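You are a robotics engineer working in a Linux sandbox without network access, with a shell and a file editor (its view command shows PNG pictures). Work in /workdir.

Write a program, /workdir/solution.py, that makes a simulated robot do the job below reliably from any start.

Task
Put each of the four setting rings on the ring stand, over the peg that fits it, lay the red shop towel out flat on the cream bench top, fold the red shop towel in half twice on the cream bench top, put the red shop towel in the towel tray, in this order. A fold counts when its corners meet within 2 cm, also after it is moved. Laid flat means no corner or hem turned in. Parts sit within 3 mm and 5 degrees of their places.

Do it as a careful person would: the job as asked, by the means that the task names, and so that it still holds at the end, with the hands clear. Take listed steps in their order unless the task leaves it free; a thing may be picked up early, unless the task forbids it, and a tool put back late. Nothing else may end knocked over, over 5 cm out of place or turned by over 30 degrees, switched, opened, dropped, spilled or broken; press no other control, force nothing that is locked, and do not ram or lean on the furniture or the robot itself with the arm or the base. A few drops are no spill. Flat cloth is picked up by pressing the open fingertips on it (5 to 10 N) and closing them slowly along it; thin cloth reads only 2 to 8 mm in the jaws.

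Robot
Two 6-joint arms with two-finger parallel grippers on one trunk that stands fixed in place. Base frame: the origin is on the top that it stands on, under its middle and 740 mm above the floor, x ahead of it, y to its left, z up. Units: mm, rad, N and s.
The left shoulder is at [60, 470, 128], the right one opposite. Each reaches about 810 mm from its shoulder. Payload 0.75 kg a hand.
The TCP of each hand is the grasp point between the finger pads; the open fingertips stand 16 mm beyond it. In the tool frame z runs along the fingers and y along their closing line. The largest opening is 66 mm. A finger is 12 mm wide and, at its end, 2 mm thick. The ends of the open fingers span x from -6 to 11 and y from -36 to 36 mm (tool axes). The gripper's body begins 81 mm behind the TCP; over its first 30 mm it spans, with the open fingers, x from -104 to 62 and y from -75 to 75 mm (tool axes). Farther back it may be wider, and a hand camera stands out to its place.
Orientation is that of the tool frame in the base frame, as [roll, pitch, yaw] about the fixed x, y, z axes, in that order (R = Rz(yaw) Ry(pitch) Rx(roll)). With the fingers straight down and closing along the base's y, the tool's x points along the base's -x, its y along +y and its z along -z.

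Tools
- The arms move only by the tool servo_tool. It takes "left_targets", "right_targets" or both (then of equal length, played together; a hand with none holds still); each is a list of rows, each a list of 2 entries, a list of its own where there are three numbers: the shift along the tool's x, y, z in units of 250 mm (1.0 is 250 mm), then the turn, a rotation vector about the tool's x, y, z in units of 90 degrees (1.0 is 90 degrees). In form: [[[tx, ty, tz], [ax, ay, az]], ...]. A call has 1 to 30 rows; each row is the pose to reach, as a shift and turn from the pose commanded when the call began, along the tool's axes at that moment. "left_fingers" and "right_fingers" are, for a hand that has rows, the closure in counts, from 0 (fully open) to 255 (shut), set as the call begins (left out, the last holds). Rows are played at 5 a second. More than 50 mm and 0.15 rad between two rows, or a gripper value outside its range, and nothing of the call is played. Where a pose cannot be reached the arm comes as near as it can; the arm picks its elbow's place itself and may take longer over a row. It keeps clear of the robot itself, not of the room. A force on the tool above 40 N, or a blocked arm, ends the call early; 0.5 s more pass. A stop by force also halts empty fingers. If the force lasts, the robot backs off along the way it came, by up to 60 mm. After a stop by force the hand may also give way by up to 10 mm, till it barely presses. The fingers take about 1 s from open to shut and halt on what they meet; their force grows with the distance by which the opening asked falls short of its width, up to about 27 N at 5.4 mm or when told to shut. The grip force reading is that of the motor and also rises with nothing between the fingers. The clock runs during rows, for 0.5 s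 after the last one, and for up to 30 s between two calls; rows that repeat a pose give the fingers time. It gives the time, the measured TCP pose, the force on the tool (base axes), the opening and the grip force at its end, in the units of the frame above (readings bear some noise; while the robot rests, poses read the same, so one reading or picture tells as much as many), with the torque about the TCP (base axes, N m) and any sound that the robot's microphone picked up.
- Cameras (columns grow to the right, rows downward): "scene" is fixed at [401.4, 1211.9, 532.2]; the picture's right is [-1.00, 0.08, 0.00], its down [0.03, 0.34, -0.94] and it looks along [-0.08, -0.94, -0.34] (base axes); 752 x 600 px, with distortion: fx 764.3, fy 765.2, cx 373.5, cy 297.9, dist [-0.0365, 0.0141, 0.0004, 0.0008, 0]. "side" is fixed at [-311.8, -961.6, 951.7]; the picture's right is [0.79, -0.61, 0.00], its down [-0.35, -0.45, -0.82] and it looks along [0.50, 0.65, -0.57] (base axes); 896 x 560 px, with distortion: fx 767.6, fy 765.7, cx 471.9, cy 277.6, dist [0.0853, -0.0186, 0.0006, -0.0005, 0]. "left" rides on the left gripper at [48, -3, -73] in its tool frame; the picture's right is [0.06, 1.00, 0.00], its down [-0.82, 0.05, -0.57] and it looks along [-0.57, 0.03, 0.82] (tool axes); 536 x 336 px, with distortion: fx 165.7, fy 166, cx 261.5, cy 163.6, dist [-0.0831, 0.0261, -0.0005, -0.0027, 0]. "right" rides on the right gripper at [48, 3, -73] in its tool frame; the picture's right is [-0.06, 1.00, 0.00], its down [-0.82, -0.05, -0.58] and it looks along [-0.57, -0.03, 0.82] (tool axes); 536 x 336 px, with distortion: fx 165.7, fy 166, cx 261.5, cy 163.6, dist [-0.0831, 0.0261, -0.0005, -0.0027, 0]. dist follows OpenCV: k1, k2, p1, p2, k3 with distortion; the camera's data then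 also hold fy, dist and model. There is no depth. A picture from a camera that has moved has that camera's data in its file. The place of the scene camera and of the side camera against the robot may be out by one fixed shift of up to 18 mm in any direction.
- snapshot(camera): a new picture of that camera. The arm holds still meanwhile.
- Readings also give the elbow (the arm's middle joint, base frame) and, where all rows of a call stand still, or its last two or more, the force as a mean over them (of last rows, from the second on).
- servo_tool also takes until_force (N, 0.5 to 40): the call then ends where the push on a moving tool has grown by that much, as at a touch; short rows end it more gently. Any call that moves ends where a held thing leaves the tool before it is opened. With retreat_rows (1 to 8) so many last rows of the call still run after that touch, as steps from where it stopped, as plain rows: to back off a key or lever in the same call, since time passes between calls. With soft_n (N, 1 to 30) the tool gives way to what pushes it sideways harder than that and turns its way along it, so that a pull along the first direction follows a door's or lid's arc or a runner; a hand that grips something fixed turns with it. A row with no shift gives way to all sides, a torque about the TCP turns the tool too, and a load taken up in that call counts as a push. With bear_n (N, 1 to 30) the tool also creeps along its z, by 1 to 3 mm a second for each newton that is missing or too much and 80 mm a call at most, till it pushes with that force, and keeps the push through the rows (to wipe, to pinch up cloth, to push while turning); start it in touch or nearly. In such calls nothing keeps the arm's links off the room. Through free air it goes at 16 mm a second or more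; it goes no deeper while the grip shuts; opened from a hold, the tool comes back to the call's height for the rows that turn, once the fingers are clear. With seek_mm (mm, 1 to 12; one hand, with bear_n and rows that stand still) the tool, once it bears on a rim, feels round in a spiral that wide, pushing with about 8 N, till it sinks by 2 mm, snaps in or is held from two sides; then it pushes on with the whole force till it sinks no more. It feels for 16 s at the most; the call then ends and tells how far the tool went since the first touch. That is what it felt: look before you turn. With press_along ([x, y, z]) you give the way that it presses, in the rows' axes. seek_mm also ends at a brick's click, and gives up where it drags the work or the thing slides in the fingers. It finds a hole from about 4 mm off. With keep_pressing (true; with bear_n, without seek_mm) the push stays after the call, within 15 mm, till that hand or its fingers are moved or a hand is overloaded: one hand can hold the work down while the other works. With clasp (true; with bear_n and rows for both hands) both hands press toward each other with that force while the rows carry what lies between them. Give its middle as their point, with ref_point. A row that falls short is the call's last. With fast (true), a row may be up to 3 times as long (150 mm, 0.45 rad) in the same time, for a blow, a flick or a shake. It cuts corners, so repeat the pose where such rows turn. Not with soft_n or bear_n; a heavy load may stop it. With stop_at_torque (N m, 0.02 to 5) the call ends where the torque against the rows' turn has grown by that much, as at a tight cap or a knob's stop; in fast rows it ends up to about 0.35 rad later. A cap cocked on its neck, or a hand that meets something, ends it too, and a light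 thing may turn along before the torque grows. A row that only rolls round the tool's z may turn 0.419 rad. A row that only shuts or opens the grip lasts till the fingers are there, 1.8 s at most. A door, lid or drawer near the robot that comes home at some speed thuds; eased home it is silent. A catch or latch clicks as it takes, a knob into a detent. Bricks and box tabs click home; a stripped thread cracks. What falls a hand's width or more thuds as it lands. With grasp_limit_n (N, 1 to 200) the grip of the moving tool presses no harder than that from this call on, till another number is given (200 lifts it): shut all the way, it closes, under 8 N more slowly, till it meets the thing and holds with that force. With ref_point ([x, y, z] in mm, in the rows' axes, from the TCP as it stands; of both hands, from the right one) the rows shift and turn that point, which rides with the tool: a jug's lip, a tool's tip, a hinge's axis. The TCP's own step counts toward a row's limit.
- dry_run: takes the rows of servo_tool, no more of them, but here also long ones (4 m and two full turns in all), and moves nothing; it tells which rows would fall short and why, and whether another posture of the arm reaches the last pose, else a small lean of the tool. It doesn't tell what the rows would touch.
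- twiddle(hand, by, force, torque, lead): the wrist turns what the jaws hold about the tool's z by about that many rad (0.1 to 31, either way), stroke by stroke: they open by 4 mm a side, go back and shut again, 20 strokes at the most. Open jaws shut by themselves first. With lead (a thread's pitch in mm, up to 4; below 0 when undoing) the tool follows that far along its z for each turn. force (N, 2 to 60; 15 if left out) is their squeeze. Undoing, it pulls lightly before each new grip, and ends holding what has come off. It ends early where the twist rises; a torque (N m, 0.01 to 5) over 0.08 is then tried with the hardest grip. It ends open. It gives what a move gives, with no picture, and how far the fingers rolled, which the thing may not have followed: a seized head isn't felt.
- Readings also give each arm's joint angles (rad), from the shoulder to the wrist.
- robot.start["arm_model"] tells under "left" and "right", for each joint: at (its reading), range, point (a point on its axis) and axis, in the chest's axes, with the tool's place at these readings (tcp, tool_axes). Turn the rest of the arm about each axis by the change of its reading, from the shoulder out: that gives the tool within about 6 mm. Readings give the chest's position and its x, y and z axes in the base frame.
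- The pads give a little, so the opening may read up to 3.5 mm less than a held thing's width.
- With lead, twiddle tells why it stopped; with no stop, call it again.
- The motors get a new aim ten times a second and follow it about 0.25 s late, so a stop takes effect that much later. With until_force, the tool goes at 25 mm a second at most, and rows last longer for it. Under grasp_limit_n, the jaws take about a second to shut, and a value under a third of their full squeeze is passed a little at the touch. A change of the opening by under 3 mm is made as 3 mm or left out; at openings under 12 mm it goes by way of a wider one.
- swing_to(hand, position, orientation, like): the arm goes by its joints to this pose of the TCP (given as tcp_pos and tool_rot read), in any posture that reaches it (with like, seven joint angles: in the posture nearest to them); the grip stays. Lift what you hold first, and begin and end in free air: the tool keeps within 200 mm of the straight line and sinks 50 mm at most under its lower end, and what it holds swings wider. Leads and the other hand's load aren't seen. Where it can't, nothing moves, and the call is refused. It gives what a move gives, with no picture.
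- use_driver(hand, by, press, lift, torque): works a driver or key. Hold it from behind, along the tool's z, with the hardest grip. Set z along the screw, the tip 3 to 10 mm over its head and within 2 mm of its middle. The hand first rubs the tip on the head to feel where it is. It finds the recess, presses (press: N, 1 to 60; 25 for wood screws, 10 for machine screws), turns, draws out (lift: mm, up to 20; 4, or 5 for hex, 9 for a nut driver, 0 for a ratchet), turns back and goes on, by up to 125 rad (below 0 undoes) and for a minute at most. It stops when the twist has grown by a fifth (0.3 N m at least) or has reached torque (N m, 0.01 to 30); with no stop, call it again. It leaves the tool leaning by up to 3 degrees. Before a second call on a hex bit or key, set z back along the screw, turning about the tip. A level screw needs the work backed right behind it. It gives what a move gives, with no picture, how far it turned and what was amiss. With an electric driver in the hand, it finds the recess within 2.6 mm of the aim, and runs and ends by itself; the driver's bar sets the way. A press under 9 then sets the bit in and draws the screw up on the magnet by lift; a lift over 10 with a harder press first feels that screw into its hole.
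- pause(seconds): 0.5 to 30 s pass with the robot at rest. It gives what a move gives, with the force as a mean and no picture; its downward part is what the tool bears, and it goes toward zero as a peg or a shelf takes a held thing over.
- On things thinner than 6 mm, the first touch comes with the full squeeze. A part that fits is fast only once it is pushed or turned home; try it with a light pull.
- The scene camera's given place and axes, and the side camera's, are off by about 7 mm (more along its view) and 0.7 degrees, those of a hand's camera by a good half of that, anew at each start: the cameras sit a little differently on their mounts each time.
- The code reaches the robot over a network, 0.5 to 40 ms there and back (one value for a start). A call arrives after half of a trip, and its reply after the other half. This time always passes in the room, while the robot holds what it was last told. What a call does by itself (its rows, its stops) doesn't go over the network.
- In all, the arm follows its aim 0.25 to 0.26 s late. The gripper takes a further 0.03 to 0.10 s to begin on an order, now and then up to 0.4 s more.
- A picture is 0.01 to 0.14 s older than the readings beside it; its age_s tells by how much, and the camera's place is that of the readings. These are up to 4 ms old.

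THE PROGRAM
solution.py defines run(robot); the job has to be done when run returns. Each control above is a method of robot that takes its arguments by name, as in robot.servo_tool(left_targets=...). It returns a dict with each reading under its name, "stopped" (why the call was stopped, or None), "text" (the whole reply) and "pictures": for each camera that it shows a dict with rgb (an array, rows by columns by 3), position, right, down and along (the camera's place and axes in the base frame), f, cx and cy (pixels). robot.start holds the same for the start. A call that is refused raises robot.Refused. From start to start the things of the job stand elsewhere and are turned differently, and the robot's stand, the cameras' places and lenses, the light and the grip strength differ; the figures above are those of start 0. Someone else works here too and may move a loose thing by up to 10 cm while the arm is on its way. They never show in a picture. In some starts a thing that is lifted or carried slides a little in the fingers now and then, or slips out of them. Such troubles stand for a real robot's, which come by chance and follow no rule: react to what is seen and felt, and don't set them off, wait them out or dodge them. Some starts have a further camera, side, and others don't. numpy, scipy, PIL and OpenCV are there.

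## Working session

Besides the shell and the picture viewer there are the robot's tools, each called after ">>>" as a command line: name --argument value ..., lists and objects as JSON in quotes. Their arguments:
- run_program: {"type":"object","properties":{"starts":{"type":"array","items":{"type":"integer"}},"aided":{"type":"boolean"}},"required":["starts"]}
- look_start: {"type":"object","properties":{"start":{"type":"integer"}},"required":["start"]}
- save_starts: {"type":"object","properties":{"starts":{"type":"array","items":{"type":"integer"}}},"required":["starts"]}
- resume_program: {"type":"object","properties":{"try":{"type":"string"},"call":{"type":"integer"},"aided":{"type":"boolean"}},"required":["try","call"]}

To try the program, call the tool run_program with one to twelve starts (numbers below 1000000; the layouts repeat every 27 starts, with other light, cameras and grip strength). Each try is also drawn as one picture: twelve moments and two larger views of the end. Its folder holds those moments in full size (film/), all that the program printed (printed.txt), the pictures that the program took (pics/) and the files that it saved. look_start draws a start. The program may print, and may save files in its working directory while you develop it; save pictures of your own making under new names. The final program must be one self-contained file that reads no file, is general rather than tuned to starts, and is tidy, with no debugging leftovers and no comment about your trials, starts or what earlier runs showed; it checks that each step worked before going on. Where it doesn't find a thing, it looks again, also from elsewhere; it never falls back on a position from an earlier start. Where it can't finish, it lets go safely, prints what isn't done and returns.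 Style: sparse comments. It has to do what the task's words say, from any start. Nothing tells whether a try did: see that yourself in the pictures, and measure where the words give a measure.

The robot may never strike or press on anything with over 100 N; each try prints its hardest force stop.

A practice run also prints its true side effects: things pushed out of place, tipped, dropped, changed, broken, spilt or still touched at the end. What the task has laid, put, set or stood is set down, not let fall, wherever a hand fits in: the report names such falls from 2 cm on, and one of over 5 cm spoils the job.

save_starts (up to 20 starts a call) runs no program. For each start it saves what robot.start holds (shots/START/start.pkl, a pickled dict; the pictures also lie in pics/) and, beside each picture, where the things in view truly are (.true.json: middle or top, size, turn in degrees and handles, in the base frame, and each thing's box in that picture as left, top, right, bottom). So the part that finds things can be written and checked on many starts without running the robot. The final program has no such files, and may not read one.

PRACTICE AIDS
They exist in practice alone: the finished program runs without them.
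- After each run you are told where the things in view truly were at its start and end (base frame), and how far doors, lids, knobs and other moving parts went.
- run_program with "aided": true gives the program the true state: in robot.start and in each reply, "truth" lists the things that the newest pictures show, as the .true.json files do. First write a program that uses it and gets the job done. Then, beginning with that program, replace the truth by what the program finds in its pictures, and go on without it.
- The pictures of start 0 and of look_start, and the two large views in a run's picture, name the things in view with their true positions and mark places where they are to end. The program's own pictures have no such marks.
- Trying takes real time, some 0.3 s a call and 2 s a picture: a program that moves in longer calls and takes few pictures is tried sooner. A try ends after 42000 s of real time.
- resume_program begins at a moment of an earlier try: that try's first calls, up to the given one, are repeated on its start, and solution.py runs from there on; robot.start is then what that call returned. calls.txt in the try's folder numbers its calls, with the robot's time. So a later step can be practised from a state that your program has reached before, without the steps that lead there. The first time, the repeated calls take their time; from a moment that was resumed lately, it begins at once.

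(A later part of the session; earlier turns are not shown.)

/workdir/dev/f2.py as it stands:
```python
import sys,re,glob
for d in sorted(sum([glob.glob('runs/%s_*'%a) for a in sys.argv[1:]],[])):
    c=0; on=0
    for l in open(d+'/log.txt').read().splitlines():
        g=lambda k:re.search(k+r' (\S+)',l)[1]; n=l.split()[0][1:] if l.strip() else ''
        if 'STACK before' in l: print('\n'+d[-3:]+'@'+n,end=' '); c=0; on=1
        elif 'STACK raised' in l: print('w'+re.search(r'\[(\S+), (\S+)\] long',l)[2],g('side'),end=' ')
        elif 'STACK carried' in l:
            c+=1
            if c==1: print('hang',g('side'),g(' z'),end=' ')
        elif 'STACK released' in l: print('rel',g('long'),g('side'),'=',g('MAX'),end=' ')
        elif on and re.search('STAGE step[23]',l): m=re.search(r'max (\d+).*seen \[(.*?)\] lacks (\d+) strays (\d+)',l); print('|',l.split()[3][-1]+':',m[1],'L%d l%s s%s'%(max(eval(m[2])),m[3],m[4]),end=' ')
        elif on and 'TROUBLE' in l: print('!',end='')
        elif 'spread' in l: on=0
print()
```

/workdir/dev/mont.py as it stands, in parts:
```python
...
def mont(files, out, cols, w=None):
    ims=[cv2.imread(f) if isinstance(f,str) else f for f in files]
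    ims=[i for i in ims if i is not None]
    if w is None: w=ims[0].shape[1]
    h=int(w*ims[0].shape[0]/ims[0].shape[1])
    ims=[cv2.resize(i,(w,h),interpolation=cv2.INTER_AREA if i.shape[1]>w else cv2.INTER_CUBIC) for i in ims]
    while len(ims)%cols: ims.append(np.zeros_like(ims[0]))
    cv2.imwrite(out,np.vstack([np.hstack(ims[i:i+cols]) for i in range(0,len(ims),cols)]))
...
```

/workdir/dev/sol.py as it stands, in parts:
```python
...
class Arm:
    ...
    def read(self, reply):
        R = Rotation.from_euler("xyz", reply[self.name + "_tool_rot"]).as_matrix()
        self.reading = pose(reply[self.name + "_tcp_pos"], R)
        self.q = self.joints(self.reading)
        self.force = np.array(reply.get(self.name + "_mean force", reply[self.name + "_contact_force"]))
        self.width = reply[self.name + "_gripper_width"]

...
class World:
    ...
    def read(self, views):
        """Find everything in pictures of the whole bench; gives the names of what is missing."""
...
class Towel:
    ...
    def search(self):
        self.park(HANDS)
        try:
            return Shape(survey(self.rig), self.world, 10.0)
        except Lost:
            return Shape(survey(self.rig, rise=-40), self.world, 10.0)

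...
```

```bash
cd /workdir; python3 dev/f2.py 147; python3 dev/seq.py 147
```

```text
540@434 w2.6 [1,0,2,-4] hang [-2,-4,11,-5] [25,25,12,34] rel [-13,-5,18,1] [-3,-2,6,-2] = 33 | 2: 33 L171 l15 s18 
540@567 w3.3 [4,4,-2,-5] hang [6,4,-2,-7] [32,29,32,40] rel [-8,0,4,3] [1,5,-4,-3] = 13 | 2: 13 L158 l5 s4 | 3: 10 L163 l4 s6 
541@602 w3.2 [2,0,0,-1] hang [-3,0,2,2] [28,23,22,39] rel [-9,5,4,0] [-2,5,-1,-2] = 16 | 2: 16 L159 l5 s3 | 3: 11 L163 l2 s1 
542@437 w3.1 [-3,0,1,2] hang [1,3,0,-5] [29,25,31,36] rel [-10,3,3,3] [5,0,-1,-3] = 16 | 2: 16 L157 l5 s3 | 3: 9 L164 l5 s3 
543@1257 w3.5 [-5,1,5,-1] hang [-6,4,5,-3] [27,24,23,38] rel [-7,1,4,1] [-1,2,1,-1] = 11 | 2: 11 L157 l5 s3 | 3: 12 L162 l4 s2 
544@435 w2.9 [-1,-3,5,-1] hang [-2,2,6,-7] [30,25,24,39] rel [-7,6,2,0] [2,3,0,-4] = 13 | 2: 14 L158 l8 s3 | 3: 9 L165 l4 s3 
545@1246 w3.7 [2,2,-1,-4] hang [2,1,1,-3] [27,23,22,34] rel [-9,2,7,1] [2,4,-2,-3] = 16 | 2: 17 L157 l4 s4 | 3: 10 L164 l4 s2 
546@1534 w3.4 [8,3,-3,-8] hang [0,2,2,-3] [33,29,25,41] rel [-8,2,7,-1] [4,1,-2,-4] = 15 | 2: 16 L159 l7 s5 | 3: 11 L164 l4 s3 
547@441 w3.8 [-4,0,5,0] hang [1,0,4,-5] [24,21,23,31] rel [-7,0,4,3] [0,-1,3,-1] = 11 | 2: 12 L158 l3 s3 | 3: 9 L164 l5 s3 
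548@394 !
548@408 w3.7 [-7,-13,11,8] hang [-12,-12,18,6] [31,30,25,33] rel [-11,-14,18,7] [8,-17,12,-3] = 42 | 2: 43 L172 l22 s31 
548@932 w3.3 [0,-2,3,-1] hang [-1,-2,8,-5] [25,24,16,35] rel [-10,-2,9,3] [5,0,-3,-2] = 21 | 2: 21 L157 l3 s2 | 3: 14 L165 l4 s2 
549@574 w2.5 [-2,-2,6,-1] hang [-5,14,3,-13] [32,10,19,45] rel [-17,16,11,-10] [-4,12,1,-9] = 37 | 2: 37 L173 l15 s26 
549@849 w3.4 [9,-4,-10,5] hang [9,-2,-5,-2] [36,24,32,42] rel [-19,4,9,6] [19,-8,-8,-3] = 40 | 2: 40 L158 l7 s4 | 3: 12 L165 l9 s7 
551@1366 w3.4 [-6,1,6,-1] hang [-3,3,8,-9] [25,30,16,38] rel [-12,1,13,-2] [-2,7,4,-9] = 26 | 2: 26 L166 l17 s16 
551@1759 w3.4 [-5,0,3,2] hang [-4,-4,9,-1] [30,26,34,35] rel [-8,-3,8,3] [-1,-5,5,1] = 18 | 2: 25 L165 l8 s5 | 3: 31 L171 l10 s8 
552@620 w4.2 [0,4,0,-3] hang [2,4,2,-7] [28,23,26,40] rel [-3,4,7,-7] [5,2,1,-7] = 16 | 2: 18 L159 l8 s6 | 3: 15 L163 l7 s3 
147_start540 !missed the middle rin .30 | U306 .21 redraw .27 .43 | U343 .35 .65  | L377 t03 1.0 (B11/8/4 A26/1/4 .2 .2) |sq398 1.0 (.5 .3 .1 .2) FLAT .52 | STEP1@434 [11,11,4,4] .27 | STEP2@462 [20,6,8,6] | U470 .31 redraw .31 .54  | L510 t12 1.0 (B6/11/5 .3 .1 .1) |sq531 1.0 (B5/10/5 .3 .2 .1) FLAT .53 | STEP1@567 [11,11,5,5] .26 | STEP2@595 [9,9,2,2] .26 | STEP3@612 [4,4,6,6] [627 1035s] END [] [8.75 7.36 0.09] 03:43:28
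147_start541 .23 | U278 .40 .58  | L313 t23 1.0 (.-4 .1 .2 A29/1/10) FLIP | L343 t23 .82  | L437 t01 .92 FLIP | L461 t23 .93  | L485 t01 1.0 (.1 A66/1/13 .-0 .1) FLIP | L518 t01 .93  | L542 t23 1.0 (.1 .1 B4/10/3 .2) |sq566 1.0 (.1 .2 B4/10/3 .2) FLAT .54 | STEP1@602 [7,12,12,7] .26 | STEP2@630 [6,6,13,8] .27 | STEP3@647 [7,7,8,7] [662 980s] END [] [ 2.13 -4.17 -0.03] 03:39:16
147_start542 .28 | U275 .26 redraw .34 .47  | L315 t01 .65  | L339 t03 .70  | L363 t12 1.0 (.2 .3 B9/13/5 .2) |sq384 1.0 (.2 .3 B6/13/4 .4) |sq401 1.0 (.4 .3 .2 .4) FLAT .53 | STEP1@437 [4,4,12,12] .26 | STEP2@465 [3,2,2,14] .27 | STEP3@482 [3,2,2,6] [606 928s] END [] [-1.06 -0.96  0.16] 03:35:15
147_start543 .26 | U273 .33 .48  | L308 t13 .54  | L332 t03 .93 FLIP | L356 t12 .92  | L380 t03 1.0 (.4 .3 B6/13/8 A69/3/17) FLIP | L413 t03 .80  !stopped in row 1 (lef .70 | U454 .38 .59  | L488 t03 .99 (.1 .5 .3 B29/19/16) FLIP | L518 t03 .91  | L545 t12 1.0 (.3 .4 B4/13/7 A17/1/10) FLIP | L575 t03 .86  | L599 t12 .97 (A15/1/7 B10/18/13 .4 B29/11/9) FLIP !miss .92 FLIP !miss .93 FLIP | L660 t12 .83  | L684 t03 .99 (.4 .6 .2 A26/1/7) |sq708 .99 (B3/10/4 .5 .2 A18/1/9) FLIP | L734 t03 .76  | L758 t12 .83 FLIP | L782 t03 .90 | U805 .35 .47  | L840 t02 .46 | U863 .39 .64  | L907 t23 .80 FLIP | L931 t23 .75  | L955 t01 .85 FLIP !miss .83 FLIP | L995 t23 .71 | U1018 .37 .50  | L1052 t12 .73  | L1076 t12 .78  | L1100 t12 .89 FLIP | L1124 t03 .75  | L1149 t12 .85 FLIP | L1176 t03 .84  | L1200 t12 .98 (.-5 .2 B7/11/6 .0) |sq1221 1.0 (.-2 .1 B6/11/5 .1) FLAT .52 | STEP1@1257 [8,8,8,8] .25 | STEP2@1285 [9,3,3,4] .27 | STEP3@1302 [8,2,2,5] [1317 2241s] END [] [5.08 7.15 0.13] 04:39:52
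147_start544 .26 | U295 .37 .47  | L330 t02 .57  | L354 t01 .72  | L378 t23 1.0 (.4 .3 .4 .4) |sq399 1.0 (.5 .2 .3 .4) FLAT .53 | STEP1@435 [3,10,10,3] .26 | STEP2@463 [11,5,5,5] .27 | STEP3@480 [8,2,2,4] [495 770s] END [] [3.28 7.86 0.02] 03:30:51
147_start545 .30 | U294 .38 .54  | L328 t23 .61  | L352 t12 .99 (.1 B36/19/15 .2 .2) FLIP | L382 t12 .86  | L409 t12 .87 FLIP | L436 t03 .91  | L460 t12 1.0 (.3 B30/20/13 .2 .0) FLIP | L490 t12 .90  | L517 t03 1.0 (.3 A40/1/18 .2 B6/16/5) FLIP | L547 t12 .86  | L571 t03 .82 FLIP | L595 t12 .98 (B8/16/3 A43/1/16 .2 B9/16/6) | U628 .40 !stopped (right hand): .39 | U661 .32 .43 | U697 .40 .65  | L731 t23 .95 (.9 A35/1/10 .1 .1) FLIP | L761 t01 .93  | L785 t23 .99 (.3 B18/11/9 .5 .1) FLIP | L818 t01 .88  | L845 t01 1.0 (.3 A28/1/12 .2 .2) FLIP | L878 t01 .87  | L902 t23 .99 (.1 B20/15/7 .4 .1) |sq926 1.0 (.0 B19/16/8 .3 .1) |sq943 1.0 (.1 B18/16/8 .2 .2) |sq960 1.0 (.1 B18/16/8 .3 .1) FLIP | L986 t01 .80  | L1010 t23 .86 FLIP | L1034 t01 .87  | L1058 t23 1.0 (.2 B30/12/8 .3 .2) |sq1082 1.0 (.2 B25/14/9 .3 .2) FLIP | L1108 t01 .91 | U1131 .34 .55  | L1165 t02 .60  | L1189 t23 1.0 (.2 .2 .2 .3) |sq1210 1.0 (.3 .1 .2 .2) FLAT .52 | STEP1@1246 [3,7,7,3] .26 | STEP2@1274 [11,6,6,8] .27 | STEP3@1291 [8,3,3,6] [1306 2124s] END [] [ 6.49  5.75 -0.01] 04:29:36
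147_start546 .25 | U276 .27 redraw .31 .54  | L315 t23 .99 (B13/7/4 A45/1/12 .1 B48/6/13) FLIP | L345 t03 .90  | L373 t12 .72 | U397 .41 .54  | L432 t01 .51 | U456 .24 redraw .32 .54  | L496 t01 .58 | U521 .34 .51  | L555 t23 1.0 (.2 .7 .2 A30/1/16) FLIP | L588 t23 .86  | L612 t01 1.0 (.3 A66/2/18 .0 B24/18/13) FLIP | L642 t01 .91  | L669 t23 1.0 (.3 A24/1/11 B11/17/8 A28/1/12) FLIP | L699 t23 .86  | L726 t01 .28 | U750 .41 .46  | L782 t13 .47 | U806 .33 .43 | U840 .36 .54  | L873 t12 1.0 (.5 B12/13/11 .1 B20/17/9) FLIP | L903 t12 .89  | L930 t03 .82 FLIP | L954 t12 .79  !miss .76  | L992 t03 1.0 (.2 B6/11/5 .1 B27/14/9) FLIP | L1026 t03 .81  | L1050 t03 .91 FLIP | L1074 t12 .90  | L1098 t03 .99 (A20/1/5 B16/15/8 .2 B27/10/12) FLIP | L1131 t03 .89 | U1154 .36 .55  | L1187 t12 .55 | U1211 .39 .52  | L1243 t23 .76  | L1267 t01 .82 FLIP | L1292 t12 .88  | L1316 t03 1.0 (.2 B11/10/11 .2 .1) FLIP | L1346 t12 .92  | L1370 t03 .85 FLIP | L1394 t12 .73 | U1418 .38 .53  | L1450 t23 .63  | L1477 t03 1.0 (.3 .2 B13/5/4 .3) |sq1498 1.0 (.3 .2 .4 .2) FLAT .52 | STEP1@1534 [6,6,6,6] .26 | STEP2@1562 [5,7,11,5] .27 | STEP3@1579 [5,7,6,5] [1594 2779s] END [] [3.35 5.23 0.03] 05:05:23
147_start547 .22 | U293 .42 .54  | L327 t12 .47 | U350 .43 .57  | L384 t23 1.0 (.-1 .1 .4 B12/5/-0) |sq405 1.0 (.2 A13/1/1 .3 B13/5/1) FLAT .52 | STEP1@441 [5,8,8,5] .26 | STEP2@469 [4,8,4,4] .27 | STEP3@486 [3,4,4,3] [512 824s] END [] [-6.32  1.36  0.1 ] 03:33:42
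147_start548 .23 | U293 .35 .69  | L331 t23 1.0 (.-3 .2 .3 .3) |sq355 1.0 (.-1 .1 .0 .2) FLAT .52 | STEP1@394 [6,6,6,6] !miss .51 | STEP1@408 [4,2,2,4] .28 | STEP2@436 [18,23,25,18] | U444 .20 redraw .20 .42 | U482 .26 .45  | L517 t12 .98 (.4 B22/20/14 .4 B29/25/14) FLIP | L550 t12 .88  | L577 t03 .94 (B23/4/2 .6 .4 A40/3/5) |sq601 .90 (B23/4/1 .1 .5 A49/1/5) FLIP | L627 t03 .89  | L654 t12 .99 (.3 B9/16/3 B8/13/7 A45/1/10) FLIP | L687 t03 .92  | L711 t12 .99 (A24/1/5 .2 .2 B18/23/13) FLIP | L744 t03 .90  | L771 t12 .94 FLIP | L798 t03 .90 | U821 .40 .53 | U855 .49 .58  | L889 t23 1.0 (B12/4/4 A14/1/1 .2 .1) FLAT .52 | STEP1@932 [5,10,10,5] .26 | STEP2@960 [10,6,7,6] .27 | STEP3@977 [6,4,4,6] [1003 1616s] END [] [ 6.04 -2.66  0.09] 04:08:37
147_start549 !the middle ring has s !stopped in row 16 (le !the middle ring has s !can't find the large  !stopped in row 6 (lef .26 !miss .29 | U484 .33 .54  | L517 t12 1.0 (.4 .3 .1 .0) |sq538 1.0 (.3 .2 .2 .1) FLAT .52 | STEP1@574 [4,4,9,9] .27 | STEP2@602 [9,13,13,9] | U610 .27 .43 | U645 .47  | L677 t23 .68  | L701 t03 .58 | U724 .36 .58  | L758 t03 .92 FLIP | L782 t12 .89  | L806 t03 1.0 (.3 .1 A20/1/0 .3) FLAT .51 | STEP1@849 [24,24,17,17] .25 | STEP2@877 [8,6,6,35] .27 | STEP3@898 [8,4,4,11] [902 1462s] END [] [ 0.83  0.35 -0.  ] 03:55:07
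147_start551 !the large ring has mo .28 | U279 .40 .51  | L312 t01 .72  | L336 t03 1.0 (.3 .5 .3 B19/20/15) FLIP | L366 t03 .89  !miss .88  | L404 t12 .93 FLIP | L428 t03 .83  | L452 t12 1.0 (.1 .4 .3 .5) |sq473 1.0 (.3 .3 .3 B2/15/9) FLIP | L499 t03 .92  | L523 t12 .89 FLIP | L547 t12 1.0 (.2 .2 .4 B20/11/8) |sq571 1.0 (.3 .2 .4 B19/13/7) |sq588 1.0 (.3 .2 .2 B18/13/7) |sq605 1.0 (.3 .2 .2 B18/13/8)  | L631 t03 1.0 (.2 A17/1/2 .2 B19/13/7) |sq652 1.0 (.2 .0 .3 B19/13/8) |sq669 1.0 (.2 .1 .3 B18/13/7) |sq686 1.0 (.2 .1 .3 B19/13/8) FLIP | L712 t03 .93 !miss .91 | U747 .31 .43 | U780 .29 .51  | L813 t03 .85 FLIP | L837 t12 .92  | L861 t03 1.0 (.3 .4 .1 A21/3/12) FLIP | L894 t03 .90  | L918 t12 1.0 (.3 .1 .0 B10/14/10) FLIP | L951 t03 .98 (B17/5/3 B2/12/5 B9/14/2 A89/1/12)  | L984 t23 .97 (.0 A34/1/7 B5/11/2 .9) FLIP | L1014 t23 .90  | L1044 t01 .85 FLIP !miss .84 FLIP | L1082 t23 .78  | L1106 t01 .99 (.3 B50/18/16 .3 A14/1/1) FLIP | L1139 t01 .92 !miss .92 !miss .91 | U1187 .45  !stopped (left hand):  .47 | U1235 .21 redraw .27 .41 | U1274 .25 .56  | L1309 t23 .99 (.1 .2 .4 .7) |sq1330 1.0 (.2 .1 .5 .5) FLAT .53 | STEP1@1366 [10,9,9,10] .27 | STEP2@1394 [12,12,12,12] !miss .26 | U1414 .30 redraw .32 .63  | L1453 t12 1.0 (.2 A50/1/12 .3 .2) FLIP | L1483 t12 .87  !miss .89  !miss .91  !miss .88  | L1631 t03 1.0 (.4 B34/28/12 .1 B5/22/11) FLIP !miss .98 FLIP | L1675 t12 .90  | L1699 t03 .99 (.2 .1 .-2 .2) |sq1723 1.0 (.1 .1 .2 .2) FLAT .53 | STEP1@1759 [5,5,7,7] .26 | STEP2@1787 [6,6,6,6] .27 | STEP3@1806 [8,26,9,8] | U1814 .20 | U1832 .22 redraw .40 .54  !miss .53  | L1884 t12 .93 FLIP | L1909 t03 .91  | L1933 t12 .99 (.1 B20/24/15 .5 A17/2/4) FLIP | L1963 t12 .83  | L1987 t03 .87 FLIP | L2011 t12 .97 (B10/13/-2 B16/4/7 .4 B12/17/7) |sq2032 .98 (.2 .3 .4 B8/17/7) |sq2049 1.0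 (.3 .4 .4 B5/17/7) |sq2066 .99 (.3 .4 .5 B6/17/8)  | L2092 t03 1.0 [2107 3512s] FAILED the towel doesn't lie flat [2122 3541s] END ['the towel laid flat', 'the towel folded twice', 'the towel in the tray'
147_start552 .26 !miss .27 | U308 .41 .62  | L342 t23 1.0 (.-2 .1 .2 A24/1/10) FLIP | L375 t23 .92  | L402 t12 .36 | U425 .43 .62  | L458 t03 .96 (.3 B49/11/9 .-2 B9/11/8) FLIP | L488 t12 .76  | L512 t03 .80 FLIP | L536 t12 .90  | L560 t03 .99 (.2 A23/1/3 .2 .2) |sq584 1.0 (.2 .2 .3 .2) FLAT .52 | STEP1@620 [8,8,9,9] .26 | STEP2@648 [4,8,16,4] .27 | STEP3@667 [1,5,15,1] [682 1085s] END [] [4.85 3.96 0.03] 03:42:34
```

```bash
cd /workdir && for f in $(grep -l "OP brush" runs/*/log.txt); do echo $f; grep -E "CORNERS|OP brush|brush[01]" $f | cut -c1-110 | awk '/OP brush/{if(p!="")print p; p=""; print; n=1; next} /brush[01]/{sub(/.*err/,"   err"); sub(/closing.*/,""); printf "%s", $0; next} {if(n)print; n=0; p=$0}'; done | head -90
```

```text
runs/071_start108/log.txt
[484 814s] CORNERS .9/2/2 B18/8/3 .2/4/2 A38/1/14
[484 814s] OP brush3
   err [-64.1  48.4   3.9]    err [ 0.4 -0.   4.4] [498 837s] CORNERS .9/2/2 B19/8/3 .2/4/2 A33/1/11
[528 880s] CORNERS .11/3/2 .6/1/1 .3/3/1 A35/1/12
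[528 880s] OP brush3
   err [-59.7  53.3   3.3]    err [ 1.3  0.4 10.4] [542 903s] CORNERS .11/3/2 .7/1/1 .4/3/1 A31/1/10
[599 994s] CORNERS .12/2/1 A15/1/1 .6/6/4 A32/1/12
[599 994s] OP brush3
   err [-59.3  53.9   3.5]    err [0.7 0.8 6.3] [613 1016s] CORNERS .12/2/1 A15/1/-0 .5/6/4 A30/1/10
runs/071_start109/log.txt
[557 944s] CORNERS .1/1/1 .9/2/3 .5/1/2 A14/1/11
[557 944s] OP brush3
   err [49.6 64.   6.1]    err [-0.7  0.9  4.9] [571 971s] CORNERS .3/1/2 .8/2/4 .6/1/2 .12/1/9
[601 1016s] CORNERS .3/1/1 .9/1/0 .10/1/3 B2/11/7
[601 1016s] OP brush3
   err [61.5 51.5  4.1]    err [-0.8  1.3  6.3] [615 1039s] CORNERS .2/1/1 .9/1/1 .10/1/2 .0/9/6
runs/071_start111/log.txt
[398 678s] CORNERS .1/1/1 A17/1/10 .1/1/2 .2/2/2
[398 678s] OP brush1
   err [ 58.  -55.6   6.5]    err [ 0.4 -0.3  6. ] [412 702s] CORNERS .1/1/1 A17/1/9 .1/1/1 .2/2/2
runs/071_start112/log.txt
[384 585s] CORNERS .6/1/2 .7/1/1 .4/1/1 B15/12/11
[384 585s] OP brush3
   err [-59.5  54.1   3.4]    err [ 0.7 -1.1  4.1] [398 608s] CORNERS .7/1/2 .5/1/2 .4/1/1 B10/14/11
[428 654s] CORNERS .4/1/4 A20/1/5 .4/1/2 B10/15/11
[428 654s] OP brush3
   err [-57.6  55.5   4.5]    err [-0.2  0.1  5.1] [442 676s] CORNERS .4/1/4 A16/1/6 .4/1/1 B10/14/11
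[472 722s] CORNERS .1/1/1 .10/1/2 .10/1/1 A35/1/7
[472 722s] OP brush3
   err [-56.5  56.2   4. ]    err [0.7 1.4 4.2] [486 744s] CORNERS .10/1/1 .3/1/3 .11/1/1 A37/1/6
[516 791s] CORNERS .2/1/5 A17/1/9 .4/1/0 A41/1/15
[516 791s] OP brush1
   err [ 58.2 -55.1   6.3]    err [-0.  -0.4  5.7] [521 805s] OP brush3
   err [-52.1  60.3   4.3]    err [-0.8  0.5  4.7] [535 830s] CORNERS .1/1/5 A17/1/10 .4/1/1 A43/1/19
[565 876s] CORNERS .7/2/1 A14/1/9 A18/1/2 .8/1/1
[565 876s] OP brush1
   err [ 58.8 -55.3   7.1]    err [-0.6 -0.2  5.1] [579 900s] CORNERS .8/2/1 .12/1/10 A17/1/2 .9/1/1
runs/071_start113/log.txt
[515 893s] CORNERS .9/1/2 A21/1/13 .3/6/4 .8/1/1
[515 893s] OP brush1
   err [-53.4  58.7   4.3]    err [ 0.6 -0.6  3.7] [529 916s] CORNERS .5/1/2 A25/1/15 .1/6/3 .6/1/1
[583 1006s] CORNERS .12/1/2 A39/1/15 A31/1/4 .5/1/2
[583 1006s] OP brush1
   err [-60.9  51.6   4.7]    err [ 0.6 -0.4  5.8] [597 1029s] CORNERS .9/1/2 A46/1/16 A34/1/5 .5/1/3
[627 1076s] CORNERS .7/1/2 A31/1/16 .3/3/2 .1/1/1
[627 1076s] OP brush1
   err [-56.9  54.2   4. ]    err [0.6 0.  5.3] [641 1099s] CORNERS .4/1/3 A33/1/16 .1/3/2 .2/1/2
runs/071_start115/log.txt
[467 744s] CORNERS .5/1/2 B9/10/10 .11/1/3 .10/2/2
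[467 744s] OP brush1
   err [57.2 56.8  5.2]    err [0.2 0.1 4.1] [484 769s] CORNERS .6/1/3 .6/9/7 .9/1/3 .10/2/1
[600 1017s] CORNERS B13/6/4 A29/1/10 .4/1/0 .12/3/0
[600 1017s] OP brush1
   err [-57.4  56.2   4.4]    err [ 0.4 -0.6  5. ] [614 1040s] CORNERS B12/6/4 A29/1/10 .3/1/1 .11/3/1
runs/071_start116/log.txt
[358 549s] CORNERS .6/1/-2 .0/1/2 .5/1/1 A86/1/18
[358 549s] OP brush3
   err [-70.4 -37.1   5.1]    err [-0.4 -0.   4.7] [372 572s] CORNERS .6/1/-2 .0/1/1 .6/1/2 A90/1/22
runs/071_start117/log.txt
[404 685s] CORNERS A16/2/1 .10/1/1 A16/1/2 A62/1/14
[404 685s] OP brush3
   err [ 61.7 -51.2   5.9]    err [ 0.3 -0.9  5.1] [418 708s] CORNERS A14/1/1 .10/1/2 A15/1/1 A60/1/12
[451 754s] CORNERS .7/1/2 .6/1/1 .9/6/1 A30/1/13
[451 754s] OP brush3
   err [ 55.  -59.    5.4]    err [ 0.2 -1.5  6. ] [465 778s] CORNERS .7/1/1 .7/1/0 .7/5/1 A25/1/11
[498 833s] CORNERS .7/1/2 .7/1/1 .8/1/0 B47/11/14
[498 833s] OP brush3
   err [ 60.  -52.6   5.2]    err [ 0.4 -0.2  5.1] [515 858s] CORNERS .6/1/2 .7/1/2 .7/1/0 B43/8/19
[545 908s] CORNERS .10/1/4 .12/1/2 .9/1/2 B56/8/16
[545 908s] OP brush3
   err [-45.9 -65.1   4.8]    err [0.7 1.2 6.1] [559 932s] CORNERS .10/1/6 .10/1/2 .8/1/2 B63/4/19
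[646 1103s] CORNERS B22/5/4 A63/1/6 B12/9/2 B10/13/8
[646 1103s] OP brush3
   err [ 65.4 -45.9   5.7]    err [ 0.7 -0.   5.5] [660 1127s] CORNERS B22/5/4 A63/1/6 B12/9/2 B9/13/7
runs/071_start119/log.txt
[435 720s] CORNERS B3/10/3 .5/2/2 .2/6/4 B31/4/12
[435 720s] OP brush3
   err [-60.4 -52.2   5.1]    err [-0.6 -1.3  4.9] [449 743s] CORNERS .4/7/1 .4/2/1 .2/6/4 B35/4/18
[482 792s] CORNERS .1/5/3 .6/7/2 .1/6/4 A21/1/12
[482 792s] OP brush3
   err [-57.5 -54.9   5.6]    err [-0.8  0.2  5.3] [496 815s] CORNERS .0/5/2 .6/7/3 .2/6/4 A21/1/10
[526 862s] CORNERS .8/7/3 .2/3/1 .1/6/4 A21/1/12
[526 862s] OP brush3
   err [-56.5 -56.5   5.8]    err [0.6 0.2 6.3] [540 886s] CORNERS .8/7/3 .2/3/1 .0/6/4 A21/1/11
[570 933s] CORNERS .1/6/3 .5/7/2 .0/6/4 A22/1/13
[570 933s] OP brush3
   err [-56.9 -56.4   5.7]    err [0.9 0.5 5.6] [584 956s] CORNERS .1/6/3 .4/7/2 .1/6/4 A22/1/11
[614 1003s] CORNERS .2/6/2 .9/1/1 .1/6/4 A23/1/12
[614 1003s] OP brush3
```

```bash
cd /workdir && for f in $(grep -l "op='nip'\|op='roll'\|nipped" runs/*/log.txt); do echo $f; grep -E "VARIANT|RESULT" $f | cut -c1-130; done | head -90; grep -l "OP nip\|OP untuck" runs/*/log.txt | wc -l
```

```text
runs/072_start40/log.txt
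[0 0s] VARIANT ck='070_start40/ck_181',k=1,op='nip',see=1
[193 279s] RESULT before .12/2 A44/1 .7/1 .3/1 [3. 8. 1. 2.] area 1.01
[241 366s] RESULT after A13/2 A27/1 A13/1 A13/1 [-1.  1.  2.  4.] area 0.76
runs/073_start40/log.txt
[0 0s] VARIANT ck='070_start40/ck_181',k=1,op='roll'
[193 279s] RESULT before .12/2 A43/1 .7/1 .3/1 [3. 8. 1. 2.] area 1.01
[217 310s] RESULT after .11/2 A64/1 .6/1 .3/1 [ 2.  3. 22.  1.] area 0.98
runs/074_start40/log.txt
[0 0s] VARIANT ck='070_start40/ck_181',k=1
[193 279s] RESULT before .12/2 A44/1 .7/1 .3/1 [3. 8. 1. 2.] area 1.01 skew 10 turn -0.00 [304, 312, 282, 309] [1, 18, 2, 5] top 1
[214 311s] RESULT nipped .8/2 A22/1 .9/1 .2/1 [4. 8. 2. 2.] area 0.94 skew -16 turn -0.07 [300, 290, 287, 311] [4, 3, 9, 4] top 15
[233 334s] RESULT squared .5/2 A22/1 .6/1 .2/1 [ 4. 10.  2.  2.] area 1.01 skew 5 turn -0.00 [308, 294, 307, 314] [2, 4, 9, 2] top
[252 356s] RESULT squared .2/2 A24/1 .5/1 .6/1 [ 2.  4. 10.  2.] area 1.02 skew 1 turn 0.00 [315, 310, 300, 307] [1, 1, 4, 9] top 
[271 379s] RESULT squared .3/2 A24/1 .6/1 .6/1 [ 4. 10.  1.  2.] area 1.02 skew -0 turn -0.00 [310, 301, 308, 314] [1, 4, 9, 1] to
[290 401s] RESULT squared .4/2 A23/1 .7/1 .5/1 [ 3. 10.  2.  2.] area 1.02 skew -0 turn -0.00 [311, 301, 307, 314] [1, 4, 9, 1] to
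runs/075_start40/log.txt
[0 0s] VARIANT ck='070_start40/ck_181',k=1,ops=[dict(more=50),'n']
[193 279s] RESULT before .12/2 A44/1 .7/1 .3/1 [3. 8. 1. 2.] area 1.01 skew 10 turn -0.00 [304, 312, 282, 309] [1, 18, 2, 5] top 1
[214 312s] RESULT nipped .10/2 .2/1 .10/1 .6/1 [3. 2. 1. 1.] area 0.93 skew -31 turn -0.04 [297, 302, 298, 309] [6, 4, 11, 2] top 
runs/076_start40/log.txt
[0 0s] VARIANT ck='070_start40/ck_181',k=1,ops=['n','s',dict(more=50,light=2),'n','s','s']
[193 279s] RESULT before .12/2 A44/1 .7/1 .3/1 [3. 8. 1. 2.] area 1.01 skew 10 turn -0.00 [304, 313, 281, 309] [1, 19, 2, 5] top 1
[214 311s] RESULT nipped .6/2 .8/1 .8/1 .3/1 [3. 1. 1. 2.] area 0.96 skew -19 turn -0.07 [299, 309, 293, 308] [5, 2, 15, 3] top 15
[233 334s] RESULT squared .5/2 .5/1 .4/1 .1/1 [3. 1. 1. 2.] area 1.02 skew -2 turn -0.00 [308, 309, 311, 314] [3, 4, 6, 2] top 7.0
[257 369s] RESULT nipped .12/2 A14/1 .12/1 A25/1 [ 3. -1.  2. 29.] area 0.81 skew 63 turn 0.11 [247, 305, 283, 255] [21, 6, 23, 36
11
```

```bash
cd /workdir; for f in $(grep -l "OP nip\|OP untuck" runs/*/log.txt); do echo $f; grep -E "CORNERS|OP nip|OP untuck|OP sq" $f | cut -c1-90 | sed 's/^\[[0-9]* [0-9]*s\] //; s/CORNERS //; s/OP square.*/sq/' | awk '/OP (nip|untuck)/{printf "   %s  ==%s==> ", p, $2; n=1; next} {if(n)print; n=0; p=$0}'; echo; done | head -80; grep -l "def untuck" runs/*/solution.py runs/*/*.py src_bak*/*.py 2>/dev/null | head -3; ls runs/147_start540 | grep -v "^[0-9]\|ck_"
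```

```text
runs/074_start40/log.txt
   .12/2/3 A44/1/8 .7/1/1 .3/1/2  ==untuck1==> .8/2/4 A22/1/8 .9/1/2 .2/1/2

runs/075_start40/log.txt
   .12/2/3 A44/1/8 .7/1/1 .3/1/2  ==untuck1==> .10/2/3 .2/1/2 .10/1/1 .6/1/1

runs/076_start40/log.txt
   .12/2/3 A44/1/8 .7/1/1 .3/1/2  ==untuck1==> .6/2/3 .8/1/1 .8/1/1 .3/1/2
   .5/2/3 .5/1/1 .4/1/1 .1/1/2  ==untuck1==> .12/2/3 A14/1/-1 .12/1/2 A25/1/29

runs/128_start122/log.txt
   B9/23/7 .3/1/3 .5/1/4 .6/1/2  ==untuck0==> B6/21/7 .5/1/3 .9/1/5 .4/1/2
   B6/22/7 .7/1/3 .1/1/1 .5/1/1  ==untuck0==> B1/18/6 .8/1/3 .2/1/2 .4/1/1

runs/128_start125/log.txt
   .4/1/-1 .5/1/2 .2/1/2 A53/3/12  ==untuck3==> .7/1/1 .9/1/1 .7/1/2 B55/4/14
   .7/1/0 .4/1/-0 .5/1/1 A58/3/15  ==untuck3==> .8/1/0 .11/1/1 .7/1/2 A53/3/12
   .5/1/1 .2/1/1 .2/1/2 A49/3/13  ==untuck3==> .6/1/1 .5/1/1 .7/1/2 A50/3/11
   .4/1/2 .1/1/1 .3/1/1 A50/2/12  ==untuck3==> .4/1/2 .1/1/2 .2/1/2 A50/3/12
   .5/1/2 .4/1/1 .3/1/2 A52/3/12  ==untuck3==> .5/1/2 .9/1/1 .5/1/1 A52/3/12

runs/128_start126/log.txt
   .3/2/-1 .10/1/7 .3/1/3 A51/1/12  ==untuck3==> .6/2/-2 A17/1/6 .10/1/2 A58/2/16
   .3/1/-1 .6/1/1 .11/1/3 A59/2/15  ==untuck3==> .2/1/-2 .7/1/2 .8/1/3 A54/2/13
   .3/1/-1 .4/1/2 .10/1/2 A59/2/13  ==untuck3==> .7/1/-2 .9/1/2 .9/1/3 A54/2/13
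   .6/1/1 .6/1/2 .8/1/2 A56/2/18  ==untuck3==> .12/1/1 A33/1/3 .11/1/3 A47/2/13
   .5/1/-0 .4/1/2 .8/1/3 A56/2/14  ==untuck3==> .5/1/-0 .5/1/2 .7/1/3 A52/2/13
   .7/2/-3 A14/1/6 .4/1/2 A53/2/14  ==untuck3==> .11/1/-3 A18/1/6 .8/1/5 A50/2/12
   .7/1/-1 .8/1/1 .10/1/3 A58/2/14  ==untuck3==> .6/1/-1 .6/1/2 A13/1/2 A54/2/13
   .3/1/1 .4/1/2 .7/1/3 A53/3/16  ==untuck3==> .9/1/1 .11/1/2 .9/1/2 A41/1/10
   .8/1/0 .4/1/2 .8/1/2 A44/2/10  ==untuck3==> .7/1/0 .6/1/2 A22/1/3 A33/2/9
   .4/1/0 .5/1/2 .9/1/3 A46/2/10  ==untuck3==> .12/1/1 .1/1/3 A18/1/4 A32/2/9

runs/128_start128/log.txt
   .5/6/4 .9/1/1 .4/1/1 A34/1/14  ==untuck3==> .7/6/4 .5/1/1 .6/1/1 A22/1/9
   .6/4/3 .3/1/0 .5/1/1 A24/1/10  ==untuck3==> .6/4/4 .2/1/1 .7/1/2 A22/1/10
   .5/3/4 .0/1/1 .4/1/2 A20/1/10  ==untuck3==> .5/4/4 .3/1/0 .6/1/2 A17/1/9
   .5/3/3 .1/1/1 .3/1/2 A17/1/9  ==untuck3==> .5/2/3 .5/1/1 .5/1/1 A19/1/8
   .7/3/4 .0/1/2 .2/1/2 A15/1/9  ==untuck3==> .4/2/3 .2/1/1 .3/1/1 A17/1/9
   .8/6/4 .6/2/1 .1/1/2 A23/1/9  ==untuck3==> .9/7/4 .9/1/1 .5/1/2 A15/1/9
   .7/4/3 .3/1/0 .0/1/2 A13/1/9  ==untuck3==> .5/4/3 .5/1/0 .1/1/2 A16/1/9
   .7/3/4 .3/3/1 .1/1/2 A17/1/9  ==untuck3==> .7/4/4 .3/2/1 .2/1/2 .5/1/1

runs/128_start129/log.txt
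   .7/1/2 A85/1/29 .9/1/1 B53/4/12  ==untuck1==> .7/1/1 A86/1/30 .10/1/1 B53/5/13
   .3/1/2 B85/4/18 A14/1/1 A38/1/16  ==untuck1==> .4/1/1 A85/1/27 A17/1/1 A40/1/16
   .8/7/4 .4/1/1 .9/1/1 A32/1/11  ==untuck3==> .6/7/4 .8/1/1 A13/1/1 A23/1/9
   .8/4/3 .6/1/1 .9/1/3 A21/1/10  ==untuck3==> .7/4/3 .8/1/1 A14/1/3 A21/1/11
   .8/3/4 .9/1/2 .8/1/2 A20/1/12  ==untuck3==> .7/3/4 .9/1/2 A14/1/3 A25/1/11
   .7/2/3 .8/1/2 .10/1/3 A22/1/11  ==untuck3==> .7/2/3 .10/1/1 A15/1/3 A22/1/10
   .8/1/3 .9/1/2 .10/1/3 A20/1/11  ==untuck3==> .10/1/3 A25/1/2 A20/1/3 A14/1/10
   A13/2/3 A14/1/1 A19/1/1 A33/2/11  ==untuck3==> .2/2/3 .12/1/1 A18/1/2 A20/1/10
   .7/4/3 .9/1/1 A16/1/3 A18/1/10  ==untuck3==> .1/3/3 A13/1/1 A19/1/3 A22/1/10
   .8/4/2 .10/1/1 A14/1/3 A21/1/10  ==untuck3==> .3/3/3 A13/1/1 A16/1/3 A20/1/9
   .6/3/3 .8/1/1 A14/1/2 A17/1/10  ==untuck3==> .3/2/2 .12/1/1 A19/1/2 A21/1/9
   .9/2/3 .9/1/1 A15/1/3 A18/1/10  ==untuck3==> .8/1/2 .9/1/1 A19/1/2 A22/1/10

runs/128_start130/log.txt
   .3/1/1 .5/1/0 .4/1/3 B23/15/9  ==untuck3==> .10/1/1 .5/1/1 .3/1/3 B8/14/5

runs/128_start131/log.txt
   .5/1/2 .2/1/2 B12/7/3 A33/1/11  ==untuck3==> .10/1/2 .11/1/2 .8/7/4 A39/1/17
   .4/1/3 .1/1/2 .1/5/2 A33/1/17  ==untuck3==> .10/1/2 .8/1/2 .9/6/2 A34/1/17
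   .4/1/3 .2/1/2 .3/5/2 A31/1/16  ==untuck3==> .9/1/3 .3/1/2 B12/6/3 A35/1/16
   .5/1/3 .3/1/2 .4/6/3 A28/1/13  ==untuck3==> .9/1/2 .3/1/2 .8/6/3 A22/1/9
   .6/1/3 .1/1/1 .2/6/3 A19/1/9  ==untuck3==> .8/1/3 .1/1/2 B11/6/4 A25/1/11
   A14/1/-1 .5/1/2 .3/1/1 A45/1/13  ==untuck3==> .10/1/0 .11/1/1 B13/4/-3 A33/1/13
   .9/1/2 .2/1/1 .6/2/2 A40/1/12  ==untuck3==> .12/1/1 .2/1/2 .10/2/2 A44/1/13
   .5/1/2 .5/1/1 .5/3/2 A41/1/13  ==untuck3==> .6/1/2 .1/1/1 .2/3/1 A41/1/13
   .7/1/3 .1/1/1 .4/4/3 A39/1/14  ==untuck3==> .11/1/2 .1/1/1 .10/4/3 A33/1/16
   .5/1/3 .3/1/2 .3/3/2 A32/1/17  ==untuck3==> .8/1/3 A20/1/2 .6/4/2 A40/1/15

runs/128_start132/log.txt
   .4/3/1 B11/26/15 .9/5/5 A46/1/12  ==untuck1==> .8/3/1 B5/13/3 B13/8/6 B63/4/17
   .4/4/2 .1/6/1 .3/3/2 A51/3/12  ==untuck3==> .8/5/2 .5/6/2 .8/5/3 A59/2/15
   .1/4/3 .3/6/2 .3/5/2 A54/2/16  ==untuck3==> .8/5/4 .5/5/2 .7/5/2 A54/2/13
   .2/5/4 .4/5/2 .6/5/2 A56/1/11  ==untuck3==> .6/5/3 .5/4/2 .7/5/3 A51/2/10
   .1/4/3 .5/4/2 .4/5/3 A49/2/11  ==untuck3==> B17/6/4 B21/4/2 B21/6/3 A47/1/11
   .5/6/3 .5/5/2 .5/6/3 A47/2/11  ==untuck3==> .9/6/3 .3/3/1 .5/6/2 A43/2/11
   .4/5/3 .3/3/1 .8/6/3 A48/2/12  ==untuck3==> B14/5/3 B17/4/1 B22/5/3 A46/1/12
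runs/074_start40/solution.py
runs/075_start40/solution.py
runs/076_start40/solution.py
calls.txt
film
film.png
log.txt
pics
printed.txt
solution.py
text.txt
views.pkl
```

```bash
cd /workdir && cat > dev/after.py <<'E'
import sys,re,glob,cv2
sys.path.insert(0,'dev'); from mont import mont
ims=[]
for a in sys.argv[2:]:
    d,lo,hi=a.split(':'); d='runs/'+d; op=None; pend=None
    for l in open(d+'/log.txt').read().splitlines():
        if not l.startswith('['): continue
        n=int(l.split()[0][1:])
        if 'OP plain' in l or 'OP flip' in l: op=l.split()[-1]
        if ' hang2 ' in l: op='U'
        if 'TROUBLE' in l: op=None
        if 'shape area' in l: last=n
        if re.search(r'\] spread ',l) and op:
            if int(lo)<=n<=int(hi):
                im=cv2.imread('%s/%04d_shape.png'%(d,last))[25:-25,25:-25].copy(); cv2.putText(im,'%s %d %s'%(d[-3:],last,op),(4,14),0,0.5,(255,0,0),1); ims.append(im)
            op=None
mont(ims,'/tmp/m.png',int(sys.argv[1]),1800//int(sys.argv[1]))
E
python3 dev/after.py 8 147_start543:300:1220
```

```text
(no output)
```

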